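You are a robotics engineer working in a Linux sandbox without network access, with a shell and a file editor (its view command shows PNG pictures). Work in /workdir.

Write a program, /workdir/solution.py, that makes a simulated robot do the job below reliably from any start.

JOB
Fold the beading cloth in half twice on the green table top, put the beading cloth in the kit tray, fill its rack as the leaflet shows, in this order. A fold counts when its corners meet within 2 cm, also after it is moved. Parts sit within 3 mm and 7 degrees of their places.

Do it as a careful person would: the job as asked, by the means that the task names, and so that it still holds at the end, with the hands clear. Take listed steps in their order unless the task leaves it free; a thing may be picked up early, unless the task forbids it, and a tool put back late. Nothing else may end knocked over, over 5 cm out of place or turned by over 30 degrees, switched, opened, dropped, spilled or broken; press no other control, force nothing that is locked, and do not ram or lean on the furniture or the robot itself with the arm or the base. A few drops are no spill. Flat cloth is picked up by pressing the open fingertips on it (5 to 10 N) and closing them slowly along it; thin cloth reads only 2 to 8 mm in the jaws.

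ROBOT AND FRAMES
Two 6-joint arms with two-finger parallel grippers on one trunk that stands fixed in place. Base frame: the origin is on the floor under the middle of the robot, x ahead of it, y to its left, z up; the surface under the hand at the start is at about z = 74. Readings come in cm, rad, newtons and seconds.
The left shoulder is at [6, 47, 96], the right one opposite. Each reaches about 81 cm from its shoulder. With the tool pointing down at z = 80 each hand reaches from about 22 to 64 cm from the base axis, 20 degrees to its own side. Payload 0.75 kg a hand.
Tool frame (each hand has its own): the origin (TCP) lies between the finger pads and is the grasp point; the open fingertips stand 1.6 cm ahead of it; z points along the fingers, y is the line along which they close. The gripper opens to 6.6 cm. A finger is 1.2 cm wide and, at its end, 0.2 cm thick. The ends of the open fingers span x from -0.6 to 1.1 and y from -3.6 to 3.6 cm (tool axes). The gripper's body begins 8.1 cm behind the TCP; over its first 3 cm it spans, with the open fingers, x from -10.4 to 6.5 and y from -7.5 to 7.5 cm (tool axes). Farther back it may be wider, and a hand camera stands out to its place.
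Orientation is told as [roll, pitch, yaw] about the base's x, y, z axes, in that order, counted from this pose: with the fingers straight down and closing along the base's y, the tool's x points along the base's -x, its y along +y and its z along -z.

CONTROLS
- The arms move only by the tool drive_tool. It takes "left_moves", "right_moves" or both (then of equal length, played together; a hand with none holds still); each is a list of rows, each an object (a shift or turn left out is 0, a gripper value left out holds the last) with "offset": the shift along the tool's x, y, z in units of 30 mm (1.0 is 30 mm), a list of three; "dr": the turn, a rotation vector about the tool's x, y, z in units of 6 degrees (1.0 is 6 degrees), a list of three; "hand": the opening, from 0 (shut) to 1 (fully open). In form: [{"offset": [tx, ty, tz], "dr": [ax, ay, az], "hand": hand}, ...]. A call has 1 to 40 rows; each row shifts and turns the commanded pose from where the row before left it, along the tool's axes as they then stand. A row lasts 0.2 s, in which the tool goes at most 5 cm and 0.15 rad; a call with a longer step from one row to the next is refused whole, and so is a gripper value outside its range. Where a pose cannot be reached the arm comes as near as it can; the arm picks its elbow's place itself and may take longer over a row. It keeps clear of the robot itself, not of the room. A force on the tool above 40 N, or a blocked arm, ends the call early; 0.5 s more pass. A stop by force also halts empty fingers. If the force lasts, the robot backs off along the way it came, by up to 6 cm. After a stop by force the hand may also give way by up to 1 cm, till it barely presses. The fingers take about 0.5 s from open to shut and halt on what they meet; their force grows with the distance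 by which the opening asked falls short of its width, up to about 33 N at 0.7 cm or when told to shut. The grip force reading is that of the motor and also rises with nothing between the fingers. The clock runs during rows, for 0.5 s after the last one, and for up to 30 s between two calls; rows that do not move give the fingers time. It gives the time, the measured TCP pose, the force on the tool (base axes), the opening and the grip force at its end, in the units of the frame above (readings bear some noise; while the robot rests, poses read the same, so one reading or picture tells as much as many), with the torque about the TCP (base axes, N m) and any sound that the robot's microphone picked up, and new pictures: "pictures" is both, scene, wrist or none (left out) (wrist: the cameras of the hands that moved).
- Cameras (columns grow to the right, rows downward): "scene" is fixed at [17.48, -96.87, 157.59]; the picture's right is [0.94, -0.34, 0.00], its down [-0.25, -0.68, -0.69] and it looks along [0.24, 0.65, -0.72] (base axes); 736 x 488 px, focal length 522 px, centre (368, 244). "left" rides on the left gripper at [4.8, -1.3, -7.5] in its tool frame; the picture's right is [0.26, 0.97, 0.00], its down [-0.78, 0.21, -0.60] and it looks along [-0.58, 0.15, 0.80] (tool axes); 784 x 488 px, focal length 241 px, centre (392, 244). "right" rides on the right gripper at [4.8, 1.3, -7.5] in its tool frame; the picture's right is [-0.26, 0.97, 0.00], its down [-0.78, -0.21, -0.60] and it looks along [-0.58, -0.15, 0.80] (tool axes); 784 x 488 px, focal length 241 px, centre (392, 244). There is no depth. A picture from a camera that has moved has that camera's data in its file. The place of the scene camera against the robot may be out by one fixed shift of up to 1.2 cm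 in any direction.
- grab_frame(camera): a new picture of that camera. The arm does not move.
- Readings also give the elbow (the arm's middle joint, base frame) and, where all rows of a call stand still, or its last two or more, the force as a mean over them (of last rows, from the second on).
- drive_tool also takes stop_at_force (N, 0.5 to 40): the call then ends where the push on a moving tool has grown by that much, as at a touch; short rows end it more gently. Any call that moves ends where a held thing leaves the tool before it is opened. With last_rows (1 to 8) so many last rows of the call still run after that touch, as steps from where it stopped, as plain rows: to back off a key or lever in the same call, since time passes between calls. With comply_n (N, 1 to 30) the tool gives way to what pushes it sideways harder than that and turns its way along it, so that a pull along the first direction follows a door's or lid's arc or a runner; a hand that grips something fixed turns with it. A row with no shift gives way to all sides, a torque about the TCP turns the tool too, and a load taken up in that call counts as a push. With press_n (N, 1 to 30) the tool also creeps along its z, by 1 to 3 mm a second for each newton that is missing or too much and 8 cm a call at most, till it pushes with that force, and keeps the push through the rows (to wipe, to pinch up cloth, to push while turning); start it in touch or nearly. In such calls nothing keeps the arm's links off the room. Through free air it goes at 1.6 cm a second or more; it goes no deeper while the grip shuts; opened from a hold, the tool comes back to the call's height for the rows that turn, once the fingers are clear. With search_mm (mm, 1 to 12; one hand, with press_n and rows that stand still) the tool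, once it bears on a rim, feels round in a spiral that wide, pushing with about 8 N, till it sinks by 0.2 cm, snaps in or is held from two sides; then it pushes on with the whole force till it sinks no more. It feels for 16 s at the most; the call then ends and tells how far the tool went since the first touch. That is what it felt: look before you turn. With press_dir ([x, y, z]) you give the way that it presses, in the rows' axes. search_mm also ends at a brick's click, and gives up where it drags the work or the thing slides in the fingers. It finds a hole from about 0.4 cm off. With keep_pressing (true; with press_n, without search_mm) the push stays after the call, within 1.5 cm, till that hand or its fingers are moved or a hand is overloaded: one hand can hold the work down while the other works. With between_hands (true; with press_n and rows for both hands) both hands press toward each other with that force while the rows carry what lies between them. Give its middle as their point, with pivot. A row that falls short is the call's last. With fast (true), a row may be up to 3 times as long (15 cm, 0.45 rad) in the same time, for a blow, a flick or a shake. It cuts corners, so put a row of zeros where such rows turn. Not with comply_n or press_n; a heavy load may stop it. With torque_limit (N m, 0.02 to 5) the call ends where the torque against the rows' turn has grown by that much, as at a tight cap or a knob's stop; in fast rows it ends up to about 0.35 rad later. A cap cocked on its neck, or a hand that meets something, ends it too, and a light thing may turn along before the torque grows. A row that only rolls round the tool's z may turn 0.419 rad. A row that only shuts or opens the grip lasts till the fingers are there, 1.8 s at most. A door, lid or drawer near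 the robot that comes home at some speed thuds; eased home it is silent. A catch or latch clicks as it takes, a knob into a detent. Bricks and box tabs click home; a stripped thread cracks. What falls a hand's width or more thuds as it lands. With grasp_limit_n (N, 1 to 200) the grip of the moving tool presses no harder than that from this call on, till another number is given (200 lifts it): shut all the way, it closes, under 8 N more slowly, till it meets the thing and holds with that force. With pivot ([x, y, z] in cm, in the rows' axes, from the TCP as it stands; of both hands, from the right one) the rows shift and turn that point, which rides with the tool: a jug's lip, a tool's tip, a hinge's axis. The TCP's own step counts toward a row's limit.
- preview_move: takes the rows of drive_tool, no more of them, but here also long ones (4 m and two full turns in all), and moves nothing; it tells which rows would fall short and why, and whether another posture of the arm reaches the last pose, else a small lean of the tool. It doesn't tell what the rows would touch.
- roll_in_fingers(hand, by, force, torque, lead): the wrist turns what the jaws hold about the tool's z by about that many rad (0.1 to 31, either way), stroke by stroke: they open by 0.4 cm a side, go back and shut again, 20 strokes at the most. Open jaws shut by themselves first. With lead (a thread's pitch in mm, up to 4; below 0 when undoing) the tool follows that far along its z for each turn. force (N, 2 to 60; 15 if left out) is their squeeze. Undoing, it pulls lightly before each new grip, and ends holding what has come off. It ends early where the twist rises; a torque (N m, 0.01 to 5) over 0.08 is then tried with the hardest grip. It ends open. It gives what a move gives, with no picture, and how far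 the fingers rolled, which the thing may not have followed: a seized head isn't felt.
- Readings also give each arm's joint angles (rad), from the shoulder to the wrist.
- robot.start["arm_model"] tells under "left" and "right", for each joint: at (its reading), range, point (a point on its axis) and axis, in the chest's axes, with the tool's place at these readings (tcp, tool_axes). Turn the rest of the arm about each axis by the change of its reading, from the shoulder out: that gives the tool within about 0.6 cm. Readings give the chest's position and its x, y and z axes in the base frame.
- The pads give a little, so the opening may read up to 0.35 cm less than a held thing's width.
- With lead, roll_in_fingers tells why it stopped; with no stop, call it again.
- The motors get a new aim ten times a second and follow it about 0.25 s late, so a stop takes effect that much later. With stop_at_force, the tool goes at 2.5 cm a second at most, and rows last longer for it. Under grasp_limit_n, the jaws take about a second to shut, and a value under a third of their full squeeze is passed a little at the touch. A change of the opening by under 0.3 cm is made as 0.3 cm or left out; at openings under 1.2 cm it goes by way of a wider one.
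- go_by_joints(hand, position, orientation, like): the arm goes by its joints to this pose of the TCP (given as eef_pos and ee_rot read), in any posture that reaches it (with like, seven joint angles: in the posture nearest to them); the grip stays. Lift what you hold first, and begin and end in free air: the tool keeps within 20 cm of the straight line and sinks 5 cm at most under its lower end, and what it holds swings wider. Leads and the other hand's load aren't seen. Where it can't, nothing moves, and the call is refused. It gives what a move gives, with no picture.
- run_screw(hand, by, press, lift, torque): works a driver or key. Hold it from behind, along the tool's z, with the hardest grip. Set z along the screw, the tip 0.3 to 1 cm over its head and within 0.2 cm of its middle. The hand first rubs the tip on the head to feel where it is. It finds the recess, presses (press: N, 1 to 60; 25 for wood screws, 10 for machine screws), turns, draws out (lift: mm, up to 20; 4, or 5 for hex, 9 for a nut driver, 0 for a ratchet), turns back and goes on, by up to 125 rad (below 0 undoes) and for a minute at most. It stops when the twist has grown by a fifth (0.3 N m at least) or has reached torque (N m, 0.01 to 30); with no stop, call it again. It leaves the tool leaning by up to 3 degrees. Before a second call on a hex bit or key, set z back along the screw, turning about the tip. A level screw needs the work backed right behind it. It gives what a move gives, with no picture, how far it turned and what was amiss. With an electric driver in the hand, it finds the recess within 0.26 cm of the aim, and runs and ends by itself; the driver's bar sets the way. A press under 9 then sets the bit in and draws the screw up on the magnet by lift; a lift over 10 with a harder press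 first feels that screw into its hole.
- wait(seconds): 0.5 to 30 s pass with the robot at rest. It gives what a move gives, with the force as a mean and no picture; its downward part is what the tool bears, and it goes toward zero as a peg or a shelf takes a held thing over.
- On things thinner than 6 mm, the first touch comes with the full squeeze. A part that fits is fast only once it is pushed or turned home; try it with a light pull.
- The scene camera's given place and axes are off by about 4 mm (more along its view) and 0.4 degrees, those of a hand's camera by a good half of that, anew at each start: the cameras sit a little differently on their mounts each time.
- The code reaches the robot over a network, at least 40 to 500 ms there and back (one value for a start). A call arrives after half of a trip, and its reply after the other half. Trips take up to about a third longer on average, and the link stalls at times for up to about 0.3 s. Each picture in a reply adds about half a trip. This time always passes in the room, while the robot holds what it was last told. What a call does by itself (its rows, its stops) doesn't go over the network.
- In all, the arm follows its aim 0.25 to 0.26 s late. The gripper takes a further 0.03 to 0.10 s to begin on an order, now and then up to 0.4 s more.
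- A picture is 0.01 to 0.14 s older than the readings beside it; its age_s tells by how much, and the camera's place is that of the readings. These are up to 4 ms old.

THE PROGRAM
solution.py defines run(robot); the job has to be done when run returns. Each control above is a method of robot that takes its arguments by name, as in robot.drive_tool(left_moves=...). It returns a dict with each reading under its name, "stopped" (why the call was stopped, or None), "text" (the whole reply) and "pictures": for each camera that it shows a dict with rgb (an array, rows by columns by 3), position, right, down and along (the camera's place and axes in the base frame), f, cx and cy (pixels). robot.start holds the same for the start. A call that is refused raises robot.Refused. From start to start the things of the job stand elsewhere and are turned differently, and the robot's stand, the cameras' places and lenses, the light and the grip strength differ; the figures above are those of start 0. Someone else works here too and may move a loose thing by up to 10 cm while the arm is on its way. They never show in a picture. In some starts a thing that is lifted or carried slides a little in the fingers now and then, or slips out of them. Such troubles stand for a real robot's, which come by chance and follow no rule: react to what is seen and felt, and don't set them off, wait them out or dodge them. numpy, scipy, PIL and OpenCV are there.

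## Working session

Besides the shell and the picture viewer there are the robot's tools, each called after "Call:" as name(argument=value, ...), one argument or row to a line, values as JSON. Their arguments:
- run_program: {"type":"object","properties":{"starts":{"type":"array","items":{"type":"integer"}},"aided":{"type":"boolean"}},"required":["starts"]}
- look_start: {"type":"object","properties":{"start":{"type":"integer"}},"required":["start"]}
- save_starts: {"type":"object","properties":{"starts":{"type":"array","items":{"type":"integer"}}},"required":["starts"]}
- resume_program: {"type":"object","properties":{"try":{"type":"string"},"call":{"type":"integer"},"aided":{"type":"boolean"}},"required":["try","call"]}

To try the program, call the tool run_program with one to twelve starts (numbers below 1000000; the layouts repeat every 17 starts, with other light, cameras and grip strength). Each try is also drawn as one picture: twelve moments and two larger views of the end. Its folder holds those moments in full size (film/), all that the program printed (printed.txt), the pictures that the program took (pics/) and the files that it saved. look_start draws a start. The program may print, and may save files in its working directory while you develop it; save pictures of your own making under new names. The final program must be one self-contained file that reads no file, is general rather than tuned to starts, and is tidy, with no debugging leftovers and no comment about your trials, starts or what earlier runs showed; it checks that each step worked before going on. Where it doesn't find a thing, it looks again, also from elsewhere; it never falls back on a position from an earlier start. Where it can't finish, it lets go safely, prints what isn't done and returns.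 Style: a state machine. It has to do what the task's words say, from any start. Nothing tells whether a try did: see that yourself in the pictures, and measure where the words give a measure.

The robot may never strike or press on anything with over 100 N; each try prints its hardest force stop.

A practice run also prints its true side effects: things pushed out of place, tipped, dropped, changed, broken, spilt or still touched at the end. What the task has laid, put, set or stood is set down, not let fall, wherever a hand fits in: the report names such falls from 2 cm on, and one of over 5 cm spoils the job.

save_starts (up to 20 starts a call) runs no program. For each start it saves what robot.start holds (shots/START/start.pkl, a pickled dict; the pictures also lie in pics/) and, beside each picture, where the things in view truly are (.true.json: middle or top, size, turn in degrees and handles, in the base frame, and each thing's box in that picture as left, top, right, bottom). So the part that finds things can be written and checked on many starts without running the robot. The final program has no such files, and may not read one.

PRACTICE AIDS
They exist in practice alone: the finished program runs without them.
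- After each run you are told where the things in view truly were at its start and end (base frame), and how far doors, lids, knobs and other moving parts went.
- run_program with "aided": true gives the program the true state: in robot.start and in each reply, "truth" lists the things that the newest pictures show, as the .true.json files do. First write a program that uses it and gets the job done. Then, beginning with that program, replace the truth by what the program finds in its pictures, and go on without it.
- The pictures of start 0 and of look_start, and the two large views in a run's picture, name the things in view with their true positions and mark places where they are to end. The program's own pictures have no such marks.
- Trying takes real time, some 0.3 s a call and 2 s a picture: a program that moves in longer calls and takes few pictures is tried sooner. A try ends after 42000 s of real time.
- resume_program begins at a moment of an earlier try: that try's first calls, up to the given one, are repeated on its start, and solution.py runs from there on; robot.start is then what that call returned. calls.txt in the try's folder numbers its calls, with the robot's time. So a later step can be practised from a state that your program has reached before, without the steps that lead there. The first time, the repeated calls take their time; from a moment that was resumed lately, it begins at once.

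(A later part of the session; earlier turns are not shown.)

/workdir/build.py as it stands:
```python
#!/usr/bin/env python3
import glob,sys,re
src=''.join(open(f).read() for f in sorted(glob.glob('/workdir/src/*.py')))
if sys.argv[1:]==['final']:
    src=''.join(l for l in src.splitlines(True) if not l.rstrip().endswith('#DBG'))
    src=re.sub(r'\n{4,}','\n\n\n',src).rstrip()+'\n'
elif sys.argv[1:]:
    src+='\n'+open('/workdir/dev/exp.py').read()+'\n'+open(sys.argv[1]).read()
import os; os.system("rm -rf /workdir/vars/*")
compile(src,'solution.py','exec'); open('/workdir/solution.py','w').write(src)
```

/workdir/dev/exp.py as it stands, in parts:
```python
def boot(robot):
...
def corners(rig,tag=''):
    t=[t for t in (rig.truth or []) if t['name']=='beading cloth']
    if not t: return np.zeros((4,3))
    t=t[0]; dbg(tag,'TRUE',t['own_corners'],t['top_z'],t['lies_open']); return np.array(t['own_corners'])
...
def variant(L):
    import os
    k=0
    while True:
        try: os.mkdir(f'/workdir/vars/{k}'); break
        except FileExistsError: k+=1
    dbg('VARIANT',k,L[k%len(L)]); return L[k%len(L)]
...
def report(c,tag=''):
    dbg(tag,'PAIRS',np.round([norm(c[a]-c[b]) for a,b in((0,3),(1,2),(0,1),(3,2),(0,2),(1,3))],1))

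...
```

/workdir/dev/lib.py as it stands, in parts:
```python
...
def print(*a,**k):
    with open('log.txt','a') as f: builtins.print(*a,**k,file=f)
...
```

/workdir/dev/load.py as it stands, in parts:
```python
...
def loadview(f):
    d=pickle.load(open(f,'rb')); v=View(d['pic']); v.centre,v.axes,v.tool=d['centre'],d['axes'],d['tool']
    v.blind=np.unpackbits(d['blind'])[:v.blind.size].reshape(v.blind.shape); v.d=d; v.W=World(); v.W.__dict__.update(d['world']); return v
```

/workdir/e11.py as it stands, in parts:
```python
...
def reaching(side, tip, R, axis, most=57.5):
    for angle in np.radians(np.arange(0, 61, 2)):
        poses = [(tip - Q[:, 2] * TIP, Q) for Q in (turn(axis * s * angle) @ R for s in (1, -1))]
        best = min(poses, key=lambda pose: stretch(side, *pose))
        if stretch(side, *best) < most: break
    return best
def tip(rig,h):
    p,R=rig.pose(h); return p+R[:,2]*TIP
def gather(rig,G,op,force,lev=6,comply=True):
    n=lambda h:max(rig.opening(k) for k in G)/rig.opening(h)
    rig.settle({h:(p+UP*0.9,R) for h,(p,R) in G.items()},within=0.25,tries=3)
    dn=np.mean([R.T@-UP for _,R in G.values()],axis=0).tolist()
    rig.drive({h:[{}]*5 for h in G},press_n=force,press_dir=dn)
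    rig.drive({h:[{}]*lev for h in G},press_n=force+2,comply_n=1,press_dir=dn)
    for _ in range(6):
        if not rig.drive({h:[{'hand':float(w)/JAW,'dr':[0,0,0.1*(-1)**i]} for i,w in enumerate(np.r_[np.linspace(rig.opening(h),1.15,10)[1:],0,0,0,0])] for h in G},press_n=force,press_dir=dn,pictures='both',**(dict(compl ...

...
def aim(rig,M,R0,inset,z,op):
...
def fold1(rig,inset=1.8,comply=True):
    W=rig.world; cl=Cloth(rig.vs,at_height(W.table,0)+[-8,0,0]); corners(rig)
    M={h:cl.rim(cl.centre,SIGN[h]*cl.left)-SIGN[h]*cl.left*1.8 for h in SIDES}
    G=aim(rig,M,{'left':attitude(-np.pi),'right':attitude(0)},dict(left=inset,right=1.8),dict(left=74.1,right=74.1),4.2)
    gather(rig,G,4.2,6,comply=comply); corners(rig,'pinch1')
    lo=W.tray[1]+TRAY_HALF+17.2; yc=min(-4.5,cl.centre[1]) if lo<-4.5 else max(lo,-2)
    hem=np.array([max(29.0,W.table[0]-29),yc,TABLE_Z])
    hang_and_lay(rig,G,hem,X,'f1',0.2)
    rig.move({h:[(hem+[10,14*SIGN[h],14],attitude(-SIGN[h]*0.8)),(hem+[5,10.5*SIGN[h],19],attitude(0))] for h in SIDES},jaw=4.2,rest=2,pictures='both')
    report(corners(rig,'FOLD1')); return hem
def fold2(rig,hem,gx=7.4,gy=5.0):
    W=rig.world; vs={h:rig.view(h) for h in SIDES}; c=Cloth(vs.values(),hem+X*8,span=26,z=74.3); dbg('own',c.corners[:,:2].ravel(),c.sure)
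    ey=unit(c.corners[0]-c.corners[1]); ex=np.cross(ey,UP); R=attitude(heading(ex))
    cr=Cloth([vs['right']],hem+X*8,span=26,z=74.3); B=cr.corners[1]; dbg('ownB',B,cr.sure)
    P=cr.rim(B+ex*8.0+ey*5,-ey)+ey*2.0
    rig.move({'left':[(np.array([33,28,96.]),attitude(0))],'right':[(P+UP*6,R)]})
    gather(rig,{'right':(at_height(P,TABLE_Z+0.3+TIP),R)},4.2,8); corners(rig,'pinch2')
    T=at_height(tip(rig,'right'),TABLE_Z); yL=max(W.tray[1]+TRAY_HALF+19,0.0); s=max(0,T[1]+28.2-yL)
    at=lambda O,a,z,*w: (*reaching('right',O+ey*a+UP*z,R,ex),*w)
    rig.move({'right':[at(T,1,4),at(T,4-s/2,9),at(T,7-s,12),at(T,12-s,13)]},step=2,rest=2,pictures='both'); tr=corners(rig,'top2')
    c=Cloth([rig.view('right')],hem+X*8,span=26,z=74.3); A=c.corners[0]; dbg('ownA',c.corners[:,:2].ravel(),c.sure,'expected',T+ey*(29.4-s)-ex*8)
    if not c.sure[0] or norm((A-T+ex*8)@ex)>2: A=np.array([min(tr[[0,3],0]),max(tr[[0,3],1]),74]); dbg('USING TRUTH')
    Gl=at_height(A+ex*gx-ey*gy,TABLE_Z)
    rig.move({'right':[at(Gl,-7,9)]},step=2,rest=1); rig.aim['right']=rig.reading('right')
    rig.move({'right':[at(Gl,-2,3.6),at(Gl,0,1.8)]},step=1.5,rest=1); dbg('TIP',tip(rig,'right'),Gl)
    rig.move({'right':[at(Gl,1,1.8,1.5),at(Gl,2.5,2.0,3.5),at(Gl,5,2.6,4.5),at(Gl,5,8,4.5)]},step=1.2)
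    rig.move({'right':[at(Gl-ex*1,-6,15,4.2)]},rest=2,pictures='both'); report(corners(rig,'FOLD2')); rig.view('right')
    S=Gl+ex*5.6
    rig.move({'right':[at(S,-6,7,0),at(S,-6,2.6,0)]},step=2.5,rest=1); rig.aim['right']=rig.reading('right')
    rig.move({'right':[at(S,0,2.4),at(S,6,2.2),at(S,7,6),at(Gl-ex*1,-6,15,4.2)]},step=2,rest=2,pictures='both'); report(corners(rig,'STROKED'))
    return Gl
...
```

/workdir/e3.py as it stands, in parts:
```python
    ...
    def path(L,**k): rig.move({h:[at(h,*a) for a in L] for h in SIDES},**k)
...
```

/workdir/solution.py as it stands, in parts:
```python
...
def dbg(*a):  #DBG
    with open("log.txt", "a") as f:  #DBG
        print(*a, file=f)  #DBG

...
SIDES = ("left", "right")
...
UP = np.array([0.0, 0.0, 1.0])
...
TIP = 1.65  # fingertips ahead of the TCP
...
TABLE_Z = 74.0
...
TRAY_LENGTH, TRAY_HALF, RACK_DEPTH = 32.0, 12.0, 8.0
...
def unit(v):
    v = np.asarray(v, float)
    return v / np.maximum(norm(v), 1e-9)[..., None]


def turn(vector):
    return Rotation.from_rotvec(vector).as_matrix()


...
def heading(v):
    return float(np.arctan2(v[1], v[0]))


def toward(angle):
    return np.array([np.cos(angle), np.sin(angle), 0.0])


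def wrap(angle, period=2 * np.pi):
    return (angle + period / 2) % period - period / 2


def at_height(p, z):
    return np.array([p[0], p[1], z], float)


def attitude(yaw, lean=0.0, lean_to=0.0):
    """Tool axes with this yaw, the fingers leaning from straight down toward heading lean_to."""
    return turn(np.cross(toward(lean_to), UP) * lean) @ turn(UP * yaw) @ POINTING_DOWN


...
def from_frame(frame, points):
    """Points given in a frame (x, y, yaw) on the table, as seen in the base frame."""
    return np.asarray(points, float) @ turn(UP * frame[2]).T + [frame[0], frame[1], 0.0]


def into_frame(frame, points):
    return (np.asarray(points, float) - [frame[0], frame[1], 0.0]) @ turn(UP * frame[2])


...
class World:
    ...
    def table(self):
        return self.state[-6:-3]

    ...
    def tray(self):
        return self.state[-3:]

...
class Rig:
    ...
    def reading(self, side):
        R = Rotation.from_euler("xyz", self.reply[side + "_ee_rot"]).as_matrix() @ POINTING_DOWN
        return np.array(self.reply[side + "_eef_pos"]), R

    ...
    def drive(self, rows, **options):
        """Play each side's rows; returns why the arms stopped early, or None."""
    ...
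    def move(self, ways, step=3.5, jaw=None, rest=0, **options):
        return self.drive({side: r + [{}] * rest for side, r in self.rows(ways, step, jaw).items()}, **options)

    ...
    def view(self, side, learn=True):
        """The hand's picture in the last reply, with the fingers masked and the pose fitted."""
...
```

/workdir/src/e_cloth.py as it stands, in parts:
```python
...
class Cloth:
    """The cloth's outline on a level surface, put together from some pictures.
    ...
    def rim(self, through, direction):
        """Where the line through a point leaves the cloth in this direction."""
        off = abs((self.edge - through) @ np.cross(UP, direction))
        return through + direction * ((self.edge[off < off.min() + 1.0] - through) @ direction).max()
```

View /workdir/v/a.png

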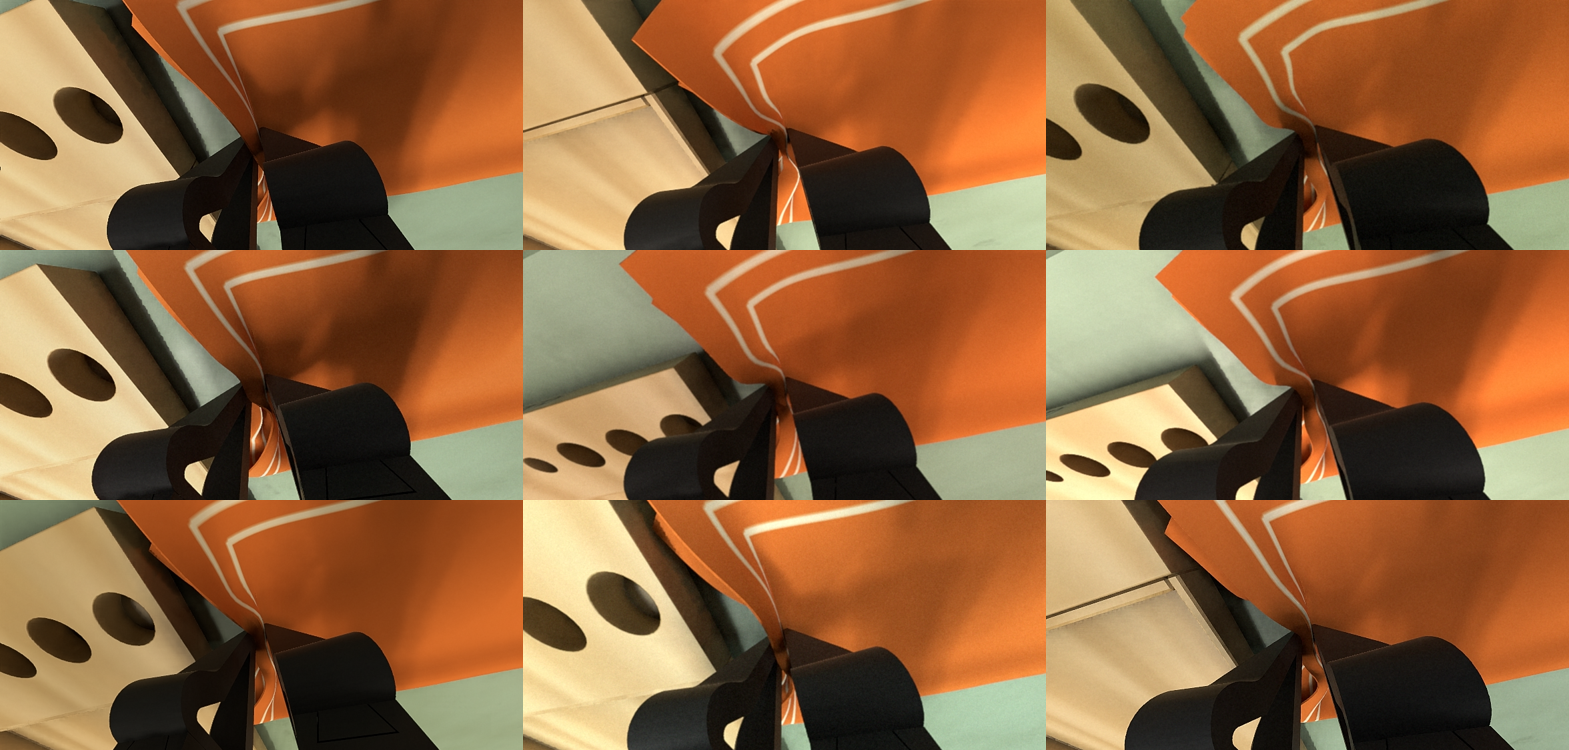

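```bash
cd /workdir; cat dev/load.py | head -30; cat > t13.py <<'E'
import sys; sys.path.insert(0,'dev'); from load import *
import glob,re,ast
for s in map(int,sys.argv[2:]):
    d=f'runs/{sys.argv[1]}_start{s}'; txt=open(d+'/log.txt').read(); T={m[1]:np.array(ast.literal_eval(m[2])) for m in re.finditer(r'(?m)^(.*) TRUE (\[\[.*\]\]) ',txt)}
    V=sorted(glob.glob(d+'/v*_right.pkl'))[-4:]; v1,v2=loadview(V[0])[0],loadview(V[1])[0]
    tp=np.array(re.search(r'TIP \[([-\d. ]+)\]',txt)[1].split(),float)
    L=txt.splitlines(); k=[i for i,l in enumerate(L) if l.startswith('pinch2')][0]; g=np.array(re.search(r' r \[ *([-\d. ]+)\]',L[k-1])[1].split(),float)
    c1=Cloth([v1],np.array([37,0,74.]),span=26,z=74.3); c=Cloth([v2],np.array([37,0,74.]),span=26,z=74.3); X,Y=np.eye(3)[:2]
    F=c.corners[3]; rim=c.rim(F-X*8.5-Y*5,Y); t=T['FOLD2']; e=(t[1]+t[2]-t[0]-t[3])[:2]/2
    print(s,re.search(r'o\S+',L[k-1])[0],'grip from FR %.1f from B %.1f rim %.1f'%(c1.corners[2][0]-g[0],g[0]-c1.corners[1][0],g[1]-c1.rim(g+Y*4,-Y)[1]),c1.sure[1:3],'e',e,'ideal: F-x %.2f rim-y %.2f F-y %.2f'%(F[0]-tp[0]+e[0],rim[1]-tp[1]+e[1],F[1]-tp[1]+e[1]),'dx %.2f'%(F[0]-tp[0]+e[0]-c1.corners[2][0]+g[0]),'tipz %.1f'%(tp[2]-74))
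E
python3 t13.py 018 0 14 3 7 10 11 13 16
```

```text
import glob,sys,os
src=''.join(open(f).read() for f in sorted(glob.glob('/workdir/src/*.py')))
exec(compile(src,'all','exec'),globals())
def dbg(*a):
    if VERB: print(*a)
VERB=False
def readpose(r,h): return np.array(r[h+'_eef_pos']),Rotation.from_euler('xyz',r[h+'_ee_rot']).as_matrix()@POINTING_DOWN
def mkview(W,r,h):
    v=View(r['pictures'][h]); v.centre,v.axes=W.mount[h]
    for sg in(1,-1):
        for hull in FINGER_HULLS: cv2.fillConvexPoly(v.blind,cv2.convexHull(np.round(v.pixel(place_finger(hull,r[h+'_opening'],sg))).astype(np.int32)),1)
    v.blind=cv2.dilate(v.blind,np.ones((5,5),np.uint8))
    v.tool=W.true_pose(h,*readpose(r,h)); v.centre,v.axes=W.camera(h,*v.tool)
    return v
def draw(v):
    im=v.rgb.astype(np.uint8).copy(); im[v.blind>0,2]=120
    if hasattr(v,'fit'):
        for u in v.fit[3]: cv2.circle(im,tuple(np.round(u).astype(int).tolist()),1,(255,0,255),-1)
        for u in v.fit[4]: cv2.circle(im,tuple(np.round(u).astype(int).tolist()),2,(255,0,0),-1)
    return im
def sheet(ims,cols,sc,out='/workdir/v/a.png'):
    ims=[cv2.resize(i,None,fx=sc,fy=sc,interpolation=cv2.INTER_AREA if sc<1 else cv2.INTER_CUBIC) for i in ims]
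    ims+=[ims[0]*0]*(-len(ims)%cols)
    cv2.imwrite(out,np.vstack([np.hstack(ims[i:i+cols]) for i in range(0,len(ims),cols)])[...,::-1])
def loadview(f):
    d=pickle.load(open(f,'rb')); v=View(d['pic']); v.centre,v.axes,v.tool=d['centre'],d['axes'],d['tool']
    v.blind=np.unpackbits(d['blind'])[:v.blind.size].reshape(v.blind.shape); v.d=d; v.W=World(); v.W.__dict__.update(d['world']); return vTraceback (most recent call last):
  File "/workdir/t13.py", line 5, in <module>
    V=sorted(glob.glob(d+'/v*_right.pkl'))[-4:]; v1,v2=loadview(V[0])[0],loadview(V[1])[0]
                                                       ~~~~~~~~~~~~~~^^^
TypeError: 'View' object is not subscriptable
```

```bash
cd /workdir; sed -i 's/loadview(V\[0\])\[0\],loadview(V\[1\])\[0\]/loadview(V[0]),loadview(V[1])/' t13.py; python3 t13.py 018 0 14 3 7 10 11 13 16
```

```text
0 o0.34 grip from FR 7.7 from B 8.2 rim 2.3 [ True  True] e [-0.85 -1.1 ] ideal: F-x 7.80 rim-y 3.06 F-y 3.59 dx 0.09 tipz 1.8
14 o0.32 grip from FR 7.6 from B 8.2 rim 2.3 [ True  True] e [-0.8  -1.45] ideal: F-x 7.88 rim-y 3.14 F-y 3.96 dx 0.26 tipz 1.9
3 o0.78 grip from FR 8.0 from B 8.2 rim 2.2 [ True  True] e [ 0.15 -0.8 ] ideal: F-x 8.27 rim-y 3.63 F-y 3.92 dx 0.29 tipz 1.9
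7 o1.06 grip from FR 7.8 from B 8.3 rim 2.2 [ True  True] e [-0.35 -1.65] ideal: F-x 8.32 rim-y 2.91 F-y 3.30 dx 0.52 tipz 1.8
10 o0.7 grip from FR 7.9 from B 8.3 rim 2.2 [ True  True] e [ 0.05 -0.45] ideal: F-x 8.37 rim-y 3.76 F-y 4.40 dx 0.46 tipz 2.0
11 o0.86 grip from FR 8.0 from B 8.2 rim 2.2 [ True  True] e [ 0.05 -0.85] ideal: F-x 8.89 rim-y 3.42 F-y 3.73 dx 0.90 tipz 1.9
13 o0.76 grip from FR 7.7 from B 8.0 rim 2.3 [ True  True] e [-0.1 -0.6] ideal: F-x 8.47 rim-y 3.76 F-y 4.40 dx 0.78 tipz 1.7
16 o0.81 grip from FR 7.5 from B 8.7 rim 2.3 [ True  True] e [-0.4  -1.35] ideal: F-x 8.05 rim-y 3.33 F-y 3.89 dx 0.57 tipz 1.8
```

```bash
cd /workdir; python3 - <<'E'
s=open('e11.py').read()
head=s[:s.index("def fold2")]
head=head.replace("def gather(rig,G,op,force,lev=6,comply=True):","def gather(rig,G,op,force,lev=6,comply=True,shift=0):")
head=head.replace("    rig.drive({h:[{}]*lev for h in G}","    if lev: rig.drive({h:[{}]*lev for h in G}")
head=head.replace("'dr':[0,0,0.1*(-1)**i]}","'dr':[0,0,0.1*(-1)**i],'offset':[0,shift/27*(i<9),0]}")
head=head.replace("dict(left=inset,right=1.8)","dict(left=inset,right=1.4)").replace("hem=np.array([max(29.0,W.table[0]-29)","hem=np.array([max(29.0,W.table[0]-28)")
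open('e12.py','w').write(head+'''
def fold2(rig,hem,inset,gx=8.35,gy=3.5):
    W=rig.world; vs={h:rig.view(h) for h in SIDES}; c=Cloth(vs.values(),hem+X*8,span=26,z=74.3); dbg('own',c.corners[:,:2].ravel(),c.sure)
    ey=unit(c.corners[0]-c.corners[1]); ex=np.cross(ey,UP); R=attitude(heading(ex))
    cr=Cloth([vs['right']],hem+X*8,span=26,z=74.3); B=cr.corners[1]; dbg('ownB',B,cr.sure)
    P=cr.rim(B+ex*8.0+ey*5,-ey)+ey*inset
    rig.move({'left':[(np.array([33,28,96.]),attitude(0))],'right':[(P+UP*6,R)]})
    gather(rig,{'right':(at_height(P,TABLE_Z+0.3+TIP),R)},4.2,8); corners(rig,'pinch2')
    T=at_height(tip(rig,'right'),TABLE_Z); yL=max(W.tray[1]+TRAY_HALF+18,-1.0); s=max(0,T[1]+28.2-yL)
    at=lambda O,a,z,*w,lean=0: (*reaching('right',O+ey*a+UP*z,turn(ex*lean)@R,ex),*w)
    rig.move({'right':[at(T,1,5,lean=0.3),at(T,4-s/2,10,lean=0.45),at(T,7-s,12,lean=0.45),at(T,12-s,13,lean=0.15)]},step=2.4,rest=2,pictures='both'); tr=corners(rig,'top2')
    c=Cloth([rig.view('right')],hem+X*8,span=26,z=74.3); F=c.corners[np.argmax(c.corners@(X*0.3+Y))]; dbg('ownF',c.corners[:,:2].ravel(),c.sure)
    Gl=at_height(c.rim(F-ex*gx-ey*5,ey)-ey*gy,TABLE_Z)
    rig.move({'right':[at(Gl,-8,9)]},step=2,rest=1); rig.aim['right']=rig.reading('right')
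    rig.move({'right':[at(Gl,-2,3.6),at(Gl,0,1.8)]},step=1.5,rest=2,pictures='both'); dbg('TIP',tip(rig,'right'),Gl); corners(rig,'laid2')
    rig.move({'right':[at(Gl,1,1.8,1.5),at(Gl,2.5,2.0,3.5),at(Gl,5,2.6,4.5),at(Gl,5,8,4.5)]},step=1.2)
    rig.move({'right':[at(Gl+ex*1,-6,15,4.2)]},rest=2,pictures='both'); report(corners(rig,'FOLD2'))
    return Gl
def carry(rig,Gl,op,shift):
    W=rig.world; c=Cloth([rig.view('right')],Gl,span=22,z=74.8); dbg('ownQ',c.corners[:,:2].ravel(),c.sure,c.size,c.area)
    ex,ey=c.ahead,c.left; R=attitude(heading(ex)); inset=op/2-0.2; P=c.rim(c.centre,-ey)+ey*inset
    rig.move({'right':[(P+UP*7,R)]},jaw=op)
    gather(rig,{'right':(at_height(P,TABLE_Z+0.9+TIP),R)},op,6,lev=0,comply=False,shift=shift); report(corners(rig,'pinch3'))
    T=at_height(tip(rig,'right'),TABLE_Z); E=from_frame(W.tray,[20,-8.2+op-1.0,TABLE_Z]); tx,ty=toward(W.tray[2]),toward(W.tray[2]+np.pi/2)
    w=lambda p,z,a,*o:(p+UP*(z+TIP),attitude(a),*o); K=E+ty*17+tx*0.5; a=np.clip(wrap(heading(K-T)+np.pi/2),-0.6,0.6)
    rig.move({'right':[w(T,4,heading(ex)),w(T+(K-T)*0.4,8,a*0.6),w(K,8,a*0.4)]},step=2,rest=1,pictures='both'); report(corners(rig,'carry'))
    rig.move({'right':[w(E+ty*10,7,W.tray[2]),w(E+ty*4,5,W.tray[2])]},step=2,rest=1); rig.aim['right']=rig.reading('right')
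    rig.move({'right':[w(E-ty*1,2.4,W.tray[2])]},step=1.5,rest=1,pictures='both'); report(corners(rig,'over'))
    rig.move({'right':[w(E-ty*1.3,2.2,W.tray[2],1.8),w(E-ty*2.3,2.4,W.tray[2],4),w(E-ty*2.3,7,W.tray[2],4)]},step=1.5)
    rig.move({'right':[w(E-tx*1+ty*3,16,0,4.2)]},rest=2,pictures='both'); t=corners(rig,'END'); report(t); rig.view('right'); dbg('INTRAY',into_frame(W.tray,t)[:,:2].ravel())
def main(robot):
    V=variant([(i,*c) for c in ((4.2,1.6),(3.2,1.0)) for i in (1.3,2.0,2.8)])
    rig=boot(robot); hem=fold1(rig,1.1,False); Gl=fold2(rig,hem,V[0]); carry(rig,Gl,*V[1:])
''')
E
cat >> dev/exp.py <<'E'
def run(robot):
    try: main(robot)
    except Exception:
        import traceback; dbg('CRASH',traceback.format_exc()[-600:].replace('\n',' | '))
E
./build.py e12.py; python3 -m pyflakes solution.py 2>&1 | head
```

```text
python3.13: No module named pyflakes
```

Call:
run_program(
  starts=[17,18,19,20,23,21,27,29,30,22,25,26],
  aided=true,
)

```text
start 17: the program ran to its end; ended at 94 s after 34 calls; force stops 0; side effects: none; picture: runs/019_start17/film.png
truly, at the start (base frame, cm): beading cloth middle [44.0, -3.5, 74.1], its own corners [[25.8, 11.6, 74.1], [28.9, -20.6, 74.1], [61.1, -18.0, 74.1], [58.0, 14.2, 74.1]], 100% lying open; green table top top [54.5, -2.0, 74.0], turned -90.0 degrees; kit tray top [50.0, -35.5, 74.5], turned -90.0 degrees; sample tube middle [43.9, 29.5, 77.2], turned -24.0 degrees; sample tube middle [60.3, 28.6, 77.2], turned 61.0 degrees; sample tube middle [33.1, 22.4, 77.2], turned 148.0 degrees; needle case middle [43.4, 19.3, 77.2], turned -96.0 degrees; thread bobbin middle [27.0, 18.9, 75.1], turned 99.0 degrees; thread bobbin middle [48.9, 23.3, 75.1], turned 152.0 degrees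; beeswax cake middle [55.8, 21.7, 75.7], turned -166.0 degrees; kit tray middle [46.0, -35.5, 77.5], turned -90.0 degrees
truly, at the end (base frame, cm): beading cloth middle [49.4, -34.5, 75.4], its own corners [[42.4, -24.1, 75.5], [44.3, -25.7, 75.1], [38.6, -37.5, 74.8], [43.2, -24.2, 74.6]], 32% lying open; green table top top [54.5, -2.0, 74.0], turned -90.0 degrees; kit tray top [50.0, -35.5, 74.5], turned -90.0 degrees; sample tube middle [43.9, 29.5, 77.2], turned -24.0 degrees; sample tube middle [60.3, 28.6, 77.2], turned 61.0 degrees; sample tube middle [33.1, 22.4, 77.2], turned 148.0 degrees; needle case middle [43.4, 19.3, 77.2], turned -96.0 degrees; thread bobbin middle [27.0, 18.9, 75.1], turned 99.0 degrees; thread bobbin middle [48.9, 23.3, 75.1], turned 152.0 degrees; beeswax cake middle [55.8, 21.7, 75.7], turned -166.0 degrees; kit tray middle [46.0, -35.5, 77.5], turned -90.0 degrees; leaflet middle [74.0, -37.3, 87.3], turned -91.0 degrees

start 18: the program ran to its end; ended at 83 s after 34 calls; force stops 0; side effects: none; picture: runs/019_start18/film.png
truly, at the start (base frame, cm): beading cloth middle [43.1, -0.8, 74.1], its own corners [[25.3, 14.8, 74.1], [27.6, -17.5, 74.1], [59.9, -15.7, 74.1], [57.5, 16.5, 74.1]], 100% lying open; green table top top [54.5, -2.0, 74.0], turned -90.0 degrees; kit tray top [50.0, -35.5, 74.5], turned -90.0 degrees; sample tube middle [45.4, 28.0, 77.2], turned -21.0 degrees; sample tube middle [46.6, 37.7, 77.2], turned -137.0 degrees; sample tube middle [60.1, 34.9, 77.2], turned 57.0 degrees; needle case middle [29.8, 27.4, 77.2], turned -75.0 degrees; thread bobbin middle [39.8, 34.6, 75.1], turned -140.0 degrees; thread bobbin middle [30.2, 40.5, 75.1], turned 169.0 degrees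; beeswax cake middle [35.4, 22.7, 75.7], turned -44.0 degrees; kit tray middle [46.0, -35.5, 77.5], turned -90.0 degrees
truly, at the end (base frame, cm): beading cloth middle [50.0, -35.6, 75.4], its own corners [[41.0, -29.4, 74.6], [47.9, -35.6, 74.9], [41.1, -43.6, 74.6], [43.7, -24.5, 74.6]], 31% lying open; green table top top [54.5, -2.0, 74.0], turned -90.0 degrees; kit tray top [50.0, -35.5, 74.5], turned -90.0 degrees; sample tube middle [45.4, 28.0, 77.2], turned -21.0 degrees; sample tube middle [46.6, 37.7, 77.2], turned -137.0 degrees; sample tube middle [60.1, 34.9, 77.2], turned 57.0 degrees; needle case middle [29.8, 27.4, 77.2], turned -75.0 degrees; thread bobbin middle [39.8, 34.6, 75.1], turned -140.0 degrees; thread bobbin middle [30.2, 40.5, 75.1], turned 169.0 degrees; beeswax cake middle [35.4, 22.7, 75.7], turned -44.0 degrees; kit tray middle [46.0, -35.5, 77.5], turned -90.0 degrees; leaflet middle [74.1, -39.2, 87.3], turned -89.0 degrees

start 19: the program ran to its end; ended at 82 s after 34 calls; force stops 0; side effects: none; picture: runs/019_start19/film.png
truly, at the start (base frame, cm): beading cloth middle [38.9, 1.9, 74.1], its own corners [[21.8, 18.2, 74.1], [22.9, -14.2, 74.1], [55.2, -13.7, 74.1], [54.1, 18.6, 74.1]], 100% lying open; green table top top [49.5, 3.0, 74.0], turned -90.0 degrees; kit tray top [45.0, -30.5, 74.5], turned -90.0 degrees; sample tube middle [32.9, 26.0, 77.2], turned 72.0 degrees; sample tube middle [52.4, 30.8, 77.2], turned -77.0 degrees; sample tube middle [32.3, 40.4, 77.2], turned -54.0 degrees; needle case middle [37.2, 35.8, 77.2], turned -64.0 degrees; thread bobbin middle [37.5, 29.0, 75.1], turned 85.0 degrees; thread bobbin middle [44.9, 41.6, 75.1], turned 65.0 degrees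; beeswax cake middle [36.6, 55.4, 75.7], turned 62.0 degrees; kit tray middle [41.0, -30.5, 77.5], turned -90.0 degrees
truly, at the end (base frame, cm): beading cloth middle [36.2, -3.8, 75.0], its own corners [[26.9, 2.6, 74.1], [30.8, 1.1, 77.5], [36.9, -16.5, 74.1], [32.1, 8.2, 74.1]], 31% lying open; kit tray top [45.0, -30.5, 74.5], turned -90.0 degrees; sample tube middle [32.9, 26.0, 77.2], turned 72.0 degrees; sample tube middle [52.4, 30.8, 77.2], turned -77.0 degrees; sample tube middle [32.3, 40.4, 77.2], turned -54.0 degrees; needle case middle [37.2, 35.8, 77.2], turned -64.0 degrees; thread bobbin middle [37.5, 29.0, 75.1], turned 85.0 degrees; thread bobbin middle [44.9, 41.6, 75.1], turned 65.0 degrees; beeswax cake middle [36.6, 55.4, 75.7], turned 62.0 degrees; kit tray middle [41.0, -30.5, 77.5], turned -90.0 degrees; leaflet middle [69.4, -31.2, 87.3], turned -91.0 degrees

start 20: the program ran to its end; ended at 88 s after 36 calls; force stops 0; side effects: none; picture: runs/019_start20/film.png
truly, at the start (base frame, cm): beading cloth middle [45.4, -3.2, 74.1], its own corners [[26.7, 11.4, 74.1], [30.9, -20.7, 74.1], [63.0, -17.2, 74.1], [58.8, 14.9, 74.1]], 100% lying open; green table top top [54.5, -2.0, 74.0], turned -90.0 degrees; kit tray top [50.0, -35.5, 74.5], turned -90.0 degrees; sample tube middle [42.2, 32.1, 77.2], turned 40.0 degrees; sample tube middle [35.0, 19.2, 77.2], turned -174.0 degrees; sample tube middle [40.8, 19.1, 77.2], turned 44.0 degrees; needle case middle [33.6, 35.0, 77.2], turned -117.0 degrees; thread bobbin middle [35.0, 44.6, 75.1], turned 138.0 degrees; thread bobbin middle [48.4, 41.5, 75.1], turned -67.0 degrees; beeswax cake middle [30.6, 26.5, 75.7], turned -24.0 degrees; kit tray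 middle [46.0, -35.5, 77.5], turned -90.0 degrees
truly, at the end (base frame, cm): beading cloth middle [49.3, -29.9, 75.3], its own corners [[43.3, -16.6, 74.1], [45.7, -36.4, 74.6], [41.5, -29.9, 74.6], [47.4, -12.6, 74.1]], 44% lying open; green table top top [54.5, -2.0, 74.0], turned -90.0 degrees; kit tray top [50.0, -35.5, 74.5], turned -90.0 degrees; sample tube middle [42.2, 32.1, 77.2], turned 40.0 degrees; sample tube middle [35.0, 19.2, 77.2], turned -174.0 degrees; sample tube middle [40.8, 19.1, 77.2], turned 44.0 degrees; needle case middle [33.6, 35.0, 77.2], turned -117.0 degrees; thread bobbin middle [35.0, 44.6, 75.1], turned 138.0 degrees; thread bobbin middle [48.4, 41.5, 75.1], turned -67.0 degrees; beeswax cake middle [30.6, 26.5, 75.7], turned -24.0 degrees; kit tray middle [46.0, -35.5, 77.5], turned -90.0 degrees; leaflet middle [74.9, -37.8, 87.3], turned -90.0 degrees

start 23: the program ran to its end; ended at 87 s after 35 calls; force stops 0; side effects: none; picture: runs/019_start23/film.png
truly, at the start (base frame, cm): beading cloth middle [49.6, 0.8, 74.1], its own corners [[32.3, 16.8, 74.1], [33.8, -15.5, 74.1], [66.1, -14.5, 74.1], [64.5, 17.7, 74.1]], 100% lying open; green table top top [59.5, 3.0, 74.0], turned -90.0 degrees; kit tray top [55.0, -30.5, 74.5], turned -90.0 degrees; sample tube middle [60.6, 35.7, 77.2], turned -172.0 degrees; sample tube middle [32.8, 32.9, 77.2], turned -83.0 degrees; sample tube middle [41.4, 51.8, 77.2], turned -52.0 degrees; needle case middle [38.1, 35.2, 77.2], turned -90.0 degrees; thread bobbin middle [56.8, 44.3, 75.1], turned 25.0 degrees; thread bobbin middle [52.5, 27.3, 75.1], turned -8.0 degrees; beeswax cake middle [34.6, 40.2, 75.7], turned -114.0 degrees; kit tray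 middle [51.0, -30.5, 77.5], turned -90.0 degrees
truly, at the end (base frame, cm): beading cloth middle [54.5, -30.3, 75.1], its own corners [[46.5, -22.2, 74.7], [47.3, -22.3, 75.0], [47.0, -24.2, 75.2], [47.0, -22.1, 74.6]], 25% lying open; green table top top [59.5, 3.0, 74.0], turned -90.0 degrees; kit tray top [55.0, -30.5, 74.5], turned -90.0 degrees; sample tube middle [60.6, 35.7, 77.2], turned -172.0 degrees; sample tube middle [32.8, 32.9, 77.2], turned -83.0 degrees; sample tube middle [41.4, 51.8, 77.2], turned -52.0 degrees; needle case middle [38.1, 35.2, 77.2], turned -90.0 degrees; thread bobbin middle [56.8, 44.3, 75.1], turned 25.0 degrees; thread bobbin middle [52.5, 27.3, 75.1], turned -8.0 degrees; beeswax cake middle [34.6, 40.2, 75.7], turned -114.0 degrees; kit tray middle [51.0, -30.5, 77.5], turned -90.0 degrees; leaflet middle [78.8, -32.4, 87.3], turned -90.0 degrees

start 21: the program ran to its end; ended at 83 s after 35 calls; force stops 0; side effects: none; picture: runs/019_start21/film.png
truly, at the start (base frame, cm): beading cloth middle [44.9, -0.8, 74.1], its own corners [[27.8, 15.5, 74.1], [28.8, -16.8, 74.1], [61.1, -16.4, 74.1], [60.1, 15.9, 74.1]], 100% lying open; green table top top [54.5, -2.0, 74.0], turned -90.0 degrees; kit tray top [50.0, -35.5, 74.5], turned -90.0 degrees; sample tube middle [32.6, 49.4, 77.2], turned -91.0 degrees; sample tube middle [34.0, 26.2, 77.2], turned 34.0 degrees; sample tube middle [37.0, 38.4, 77.2], turned -169.0 degrees; needle case middle [47.4, 19.1, 77.2], turned -80.0 degrees; thread bobbin middle [37.8, 47.8, 75.1], turned -40.0 degrees; thread bobbin middle [43.0, 23.6, 75.1], turned -31.0 degrees; beeswax cake middle [56.9, 22.9, 75.7], turned -15.0 degrees
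truly, at the end (base frame, cm): beading cloth middle [50.4, -32.0, 75.6], its own corners [[41.8, -27.3, 74.6], [45.3, -29.5, 75.1], [42.7, -37.4, 74.6], [45.0, -20.8, 75.5]], 32% lying open; green table top top [54.5, -2.0, 74.0], turned -90.0 degrees; kit tray top [50.0, -35.5, 74.5], turned -90.0 degrees; sample tube middle [32.6, 49.4, 77.2], turned -91.0 degrees; sample tube middle [34.0, 26.2, 77.2], turned 34.0 degrees; sample tube middle [37.0, 38.4, 77.2], turned -169.0 degrees; needle case middle [47.4, 19.1, 77.2], turned -80.0 degrees; thread bobbin middle [37.8, 47.8, 75.1], turned -40.0 degrees; thread bobbin middle [43.0, 23.6, 75.1], turned -31.0 degrees; beeswax cake middle [56.9, 22.9, 75.7], turned -15.0 degrees; kit tray middle [46.0, -35.5, 77.5], turned -90.0 degrees; leaflet middle [74.5, -33.6, 87.3], turned -89.0 degrees

start 27: the program ran to its end; ended at 99 s after 41 calls; force stops 0; side effects: none; picture: runs/019_start27/film.png
truly, at the start (base frame, cm): beading cloth middle [51.6, 9.9, 74.1], its own corners [[33.6, 25.4, 74.1], [36.2, -6.9, 74.1], [68.5, -4.9, 74.1], [65.9, 27.3, 74.1]], 100% lying open; green table top top [59.5, 8.0, 74.0], turned -90.0 degrees; kit tray top [55.0, -25.5, 74.5], turned -90.0 degrees; sample tube middle [44.2, 35.5, 77.2], turned 123.0 degrees; sample tube middle [41.8, 28.5, 77.2], turned 164.0 degrees; sample tube middle [56.7, 31.7, 77.2], turned -134.0 degrees; needle case middle [33.1, 35.3, 77.2], turned -56.0 degrees; thread bobbin middle [35.2, 27.9, 75.1], turned 140.0 degrees; thread bobbin middle [59.7, 55.6, 75.1], turned 47.0 degrees; beeswax cake middle [36.7, 45.4, 75.7], turned -88.0 degrees; kit tray middle [51.0, -25.5, 77.5], turned -90.0 degrees
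truly, at the end (base frame, cm): beading cloth middle [53.3, -25.7, 75.1], its own corners [[44.3, -19.0, 74.7], [44.2, -19.5, 74.9], [44.2, -21.7, 75.2], [44.9, -19.0, 74.6]], 27% lying open; green table top top [59.5, 8.0, 74.0], turned -90.0 degrees; kit tray top [55.0, -25.5, 74.5], turned -90.0 degrees; sample tube middle [44.2, 35.5, 77.2], turned 123.0 degrees; sample tube middle [41.8, 28.5, 77.2], turned 164.0 degrees; sample tube middle [56.7, 31.7, 77.2], turned -134.0 degrees; needle case middle [33.1, 35.3, 77.2], turned -56.0 degrees; thread bobbin middle [35.2, 27.9, 75.1], turned 140.0 degrees; thread bobbin middle [59.7, 55.6, 75.1], turned 47.0 degrees; beeswax cake middle [36.7, 45.4, 75.7], turned -88.0 degrees; kit tray middle [51.0, -25.6, 77.5], turned -90.0 degrees; leaflet middle [79.0, -28.1, 87.3], turned -91.0 degrees

start 29: the program ran to its end; ended at 86 s after 36 calls; force stops 0; side effects: none; picture: runs/019_start29/film.png
truly, at the start (base frame, cm): beading cloth middle [38.5, -6.9, 74.1], its own corners [[20.7, 8.8, 74.1], [22.9, -23.5, 74.1], [55.2, -21.9, 74.1], [53.0, 10.3, 74.1]], 100% lying open; green table top top [49.5, -7.0, 74.0], turned -90.0 degrees; kit tray top [45.0, -40.5, 74.5], turned -90.0 degrees; sample tube middle [52.0, 35.1, 77.2], turned 145.0 degrees; sample tube middle [37.5, 31.7, 77.2], turned -78.0 degrees; sample tube middle [56.3, 22.1, 77.2], turned -84.0 degrees; needle case middle [26.5, 13.1, 77.2], turned -75.0 degrees; thread bobbin middle [36.5, 18.6, 75.1], turned 109.0 degrees; thread bobbin middle [37.9, 14.0, 75.1], turned 4.0 degrees; beeswax cake middle [45.7, 24.8, 75.7], turned 29.0 degrees; kit tray middle [41.0, -40.5, 77.5], turned -90.0 degrees
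truly, at the end (base frame, cm): beading cloth middle [35.5, -12.2, 74.5], its own corners [[22.6, 0.7, 74.1], [31.0, -22.1, 74.7], [32.0, -24.3, 74.2], [47.1, -11.8, 74.1]], 44% lying open; green table top top [49.5, -7.0, 74.0], turned -90.0 degrees; kit tray top [39.6, -15.0, 75.9], turned -86.0 degrees; sample tube middle [52.0, 35.1, 77.2], turned 145.0 degrees; sample tube middle [37.5, 31.7, 77.2], turned -78.0 degrees; sample tube middle [56.3, 22.1, 77.2], turned -84.0 degrees; needle case middle [26.5, 13.1, 77.2], turned -75.0 degrees; thread bobbin middle [36.5, 18.6, 75.1], turned 109.0 degrees; thread bobbin middle [37.9, 14.0, 75.1], turned 4.0 degrees; beeswax cake middle [45.7, 24.8, 75.7], turned 29.0 degrees; leaflet middle [69.3, -39.0, 87.3], turned -91.0 degrees; kit tray middle [35.4, -15.3, 78.7], turned -86.0 degrees

start 30: the program ran to its end; ended at 93 s after 36 calls; force stops 0; side effects: none; picture: runs/019_start30/film.png
truly, at the start (base frame, cm): beading cloth middle [46.6, 9.9, 74.1], its own corners [[28.6, 25.4, 74.1], [31.2, -6.9, 74.1], [63.5, -4.9, 74.1], [60.9, 27.3, 74.1]], 100% lying open; kit tray top [50.0, -25.5, 74.5], turned -90.0 degrees; sample tube middle [63.4, 32.3, 77.2], turned -65.0 degrees; sample tube middle [36.7, 34.4, 77.2], turned 143.0 degrees; sample tube middle [28.7, 40.2, 77.2], turned -104.0 degrees; needle case middle [35.3, 43.7, 77.2], turned -66.0 degrees; thread bobbin middle [43.2, 38.9, 75.1], turned -78.0 degrees; thread bobbin middle [30.2, 34.4, 75.1], turned 158.0 degrees; beeswax cake middle [59.2, 39.1, 75.7], turned -39.0 degrees; kit tray middle [46.0, -25.5, 77.5], turned -90.0 degrees
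truly, at the end (base frame, cm): beading cloth middle [50.1, -25.1, 75.3], its own corners [[43.6, -15.4, 74.6], [45.3, -22.3, 75.1], [43.6, -19.4, 76.9], [44.6, -15.7, 74.6]], 27% lying open; green table top top [54.5, 8.0, 74.0], turned -90.0 degrees; kit tray top [50.0, -25.5, 74.5], turned -90.0 degrees; sample tube middle [63.4, 32.3, 77.2], turned -65.0 degrees; sample tube middle [36.7, 34.4, 77.2], turned 143.0 degrees; sample tube middle [28.7, 40.2, 77.2], turned -104.0 degrees; needle case middle [35.3, 43.7, 77.2], turned -66.0 degrees; thread bobbin middle [43.2, 38.9, 75.1], turned -78.0 degrees; thread bobbin middle [30.2, 34.4, 75.1], turned 158.0 degrees; beeswax cake middle [59.2, 39.1, 75.7], turned -39.0 degrees; kit tray middle [46.0, -25.5, 77.5], turned -90.0 degrees; leaflet middle [74.5, -28.5, 87.3], turned -89.0 degrees

start 22: the program ran to its end; ended at 89 s after 36 calls; force stops 0; side effects: none; picture: runs/019_start22/film.png
truly, at the start (base frame, cm): beading cloth middle [44.7, -4.2, 74.1], its own corners [[28.2, 12.7, 74.1], [28.1, -19.7, 74.1], [60.4, -20.3, 74.1], [60.5, 11.9, 74.1]], 100% lying open; green table top top [54.5, -2.0, 74.0], turned -90.0 degrees; kit tray top [50.0, -35.5, 74.5], turned -90.0 degrees; sample tube middle [61.6, 25.1, 77.2], turned -39.0 degrees; sample tube middle [36.2, 20.5, 77.2], turned -32.0 degrees; sample tube middle [34.7, 45.3, 77.2], turned -157.0 degrees; needle case middle [44.9, 35.3, 77.2], turned -100.0 degrees; thread bobbin middle [27.2, 17.8, 75.1], turned -12.0 degrees; thread bobbin middle [55.8, 37.7, 75.1], turned -144.0 degrees; beeswax cake middle [32.0, 28.9, 75.7], turned 170.0 degrees; kit tray middle [46.0, -35.5, 77.5], turned -90.0 degrees
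truly, at the end (base frame, cm): beading cloth middle [48.2, -37.1, 75.0], its own corners [[39.8, -29.1, 74.7], [40.0, -29.7, 75.0], [39.2, -32.5, 75.3], [40.4, -29.9, 74.6]], 28% lying open; green table top top [54.5, -2.0, 74.0], turned -90.0 degrees; kit tray top [50.0, -35.5, 74.5], turned -90.0 degrees; sample tube middle [61.6, 25.1, 77.2], turned -39.0 degrees; sample tube middle [36.2, 20.5, 77.2], turned -32.0 degrees; sample tube middle [34.7, 45.3, 77.2], turned -157.0 degrees; needle case middle [44.9, 35.3, 77.2], turned -100.0 degrees; thread bobbin middle [27.2, 17.8, 75.1], turned -12.0 degrees; thread bobbin middle [55.8, 37.7, 75.1], turned -144.0 degrees; beeswax cake middle [32.0, 28.9, 75.7], turned 170.0 degrees; kit tray middle [46.0, -35.5, 77.5], turned -90.0 degrees; leaflet middle [74.2, -27.9, 87.3], turned -90.0 degrees

start 25: the program ran to its end; ended at 92 s after 34 calls; force stops 0; side effects: none; picture: runs/019_start25/film.png
truly, at the start (base frame, cm): beading cloth middle [44.5, -3.1, 74.1], its own corners [[25.3, 10.8, 74.1], [30.6, -21.1, 74.1], [62.6, -16.4, 74.1], [57.2, 15.5, 74.1]], 100% lying open; green table top top [54.5, -2.0, 74.0], turned -90.0 degrees; kit tray top [50.0, -35.5, 74.5], turned -90.0 degrees; sample tube middle [35.0, 50.1, 77.2], turned 29.0 degrees; sample tube middle [27.0, 29.7, 77.2], turned 101.0 degrees; sample tube middle [38.7, 22.6, 77.2], turned -30.0 degrees; needle case middle [44.3, 35.8, 77.2], turned -113.0 degrees; thread bobbin middle [44.5, 44.1, 75.1], turned -5.0 degrees; thread bobbin middle [32.0, 31.2, 75.1], turned 139.0 degrees; beeswax cake middle [37.8, 35.9, 75.7], turned -123.0 degrees
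truly, at the end (base frame, cm): beading cloth middle [49.2, -34.8, 75.2], its own corners [[42.1, -25.7, 74.7], [43.4, -25.5, 74.9], [44.6, -27.6, 75.6], [42.4, -26.4, 74.6]], 27% lying open; green table top top [54.5, -2.0, 74.0], turned -90.0 degrees; kit tray top [50.0, -35.5, 74.5], turned -90.0 degrees; sample tube middle [35.0, 50.1, 77.2], turned 29.0 degrees; sample tube middle [27.0, 29.7, 77.2], turned 101.0 degrees; sample tube middle [38.7, 22.6, 77.2], turned -30.0 degrees; needle case middle [44.3, 35.8, 77.2], turned -113.0 degrees; thread bobbin middle [44.5, 44.1, 75.1], turned -5.0 degrees; thread bobbin middle [32.0, 31.2, 75.1], turned 139.0 degrees; beeswax cake middle [37.8, 35.9, 75.7], turned -123.0 degrees; kit tray middle [46.0, -35.5, 77.5], turned -90.0 degrees; leaflet middle [73.9, -37.5, 87.3], turned -92.0 degrees

start 26: the program ran to its end; ended at 81 s after 35 calls; force stops 0; side effects: none; picture: runs/019_start26/film.png
truly, at the start (base frame, cm): beading cloth middle [45.6, -4.1, 74.1], its own corners [[28.5, 12.1, 74.1], [29.6, -20.2, 74.1], [61.9, -19.6, 74.1], [60.8, 12.6, 74.1]], 100% lying open; green table top top [54.5, -2.0, 74.0], turned -90.0 degrees; sample tube middle [45.8, 21.4, 77.2], turned 45.0 degrees; sample tube middle [60.5, 28.2, 77.2], turned -156.0 degrees; sample tube middle [44.8, 40.4, 77.2], turned -116.0 degrees; needle case middle [44.6, 35.2, 77.2], turned -120.0 degrees; thread bobbin middle [51.8, 51.7, 75.1], turned 119.0 degrees; thread bobbin middle [43.1, 28.7, 75.1], turned -154.0 degrees; beeswax cake middle [31.9, 41.1, 75.7], turned 45.0 degrees; kit tray middle [46.0, -35.5, 77.5], turned -90.0 degrees
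truly, at the end (base frame, cm): beading cloth middle [48.4, -35.6, 75.1], its own corners [[39.3, -28.8, 74.7], [39.8, -29.1, 74.9], [39.6, -31.2, 75.0], [39.9, -28.8, 74.6]], 27% lying open; green table top top [54.5, -2.0, 74.0], turned -90.0 degrees; kit tray top [50.0, -35.5, 74.5], turned -90.0 degrees; sample tube middle [60.5, 28.2, 77.2], turned -156.0 degrees; sample tube middle [44.8, 40.4, 77.2], turned -116.0 degrees; needle case middle [44.6, 35.2, 77.2], turned -120.0 degrees; thread bobbin middle [51.8, 51.7, 75.1], turned 119.0 degrees; thread bobbin middle [43.1, 28.7, 75.1], turned -154.0 degrees; beeswax cake middle [31.9, 41.1, 75.7], turned 45.0 degrees; kit tray middle [46.0, -35.5, 77.5], turned -90.0 degrees; leaflet middle [74.2, -33.6, 87.3], turned -88.0 degrees
```

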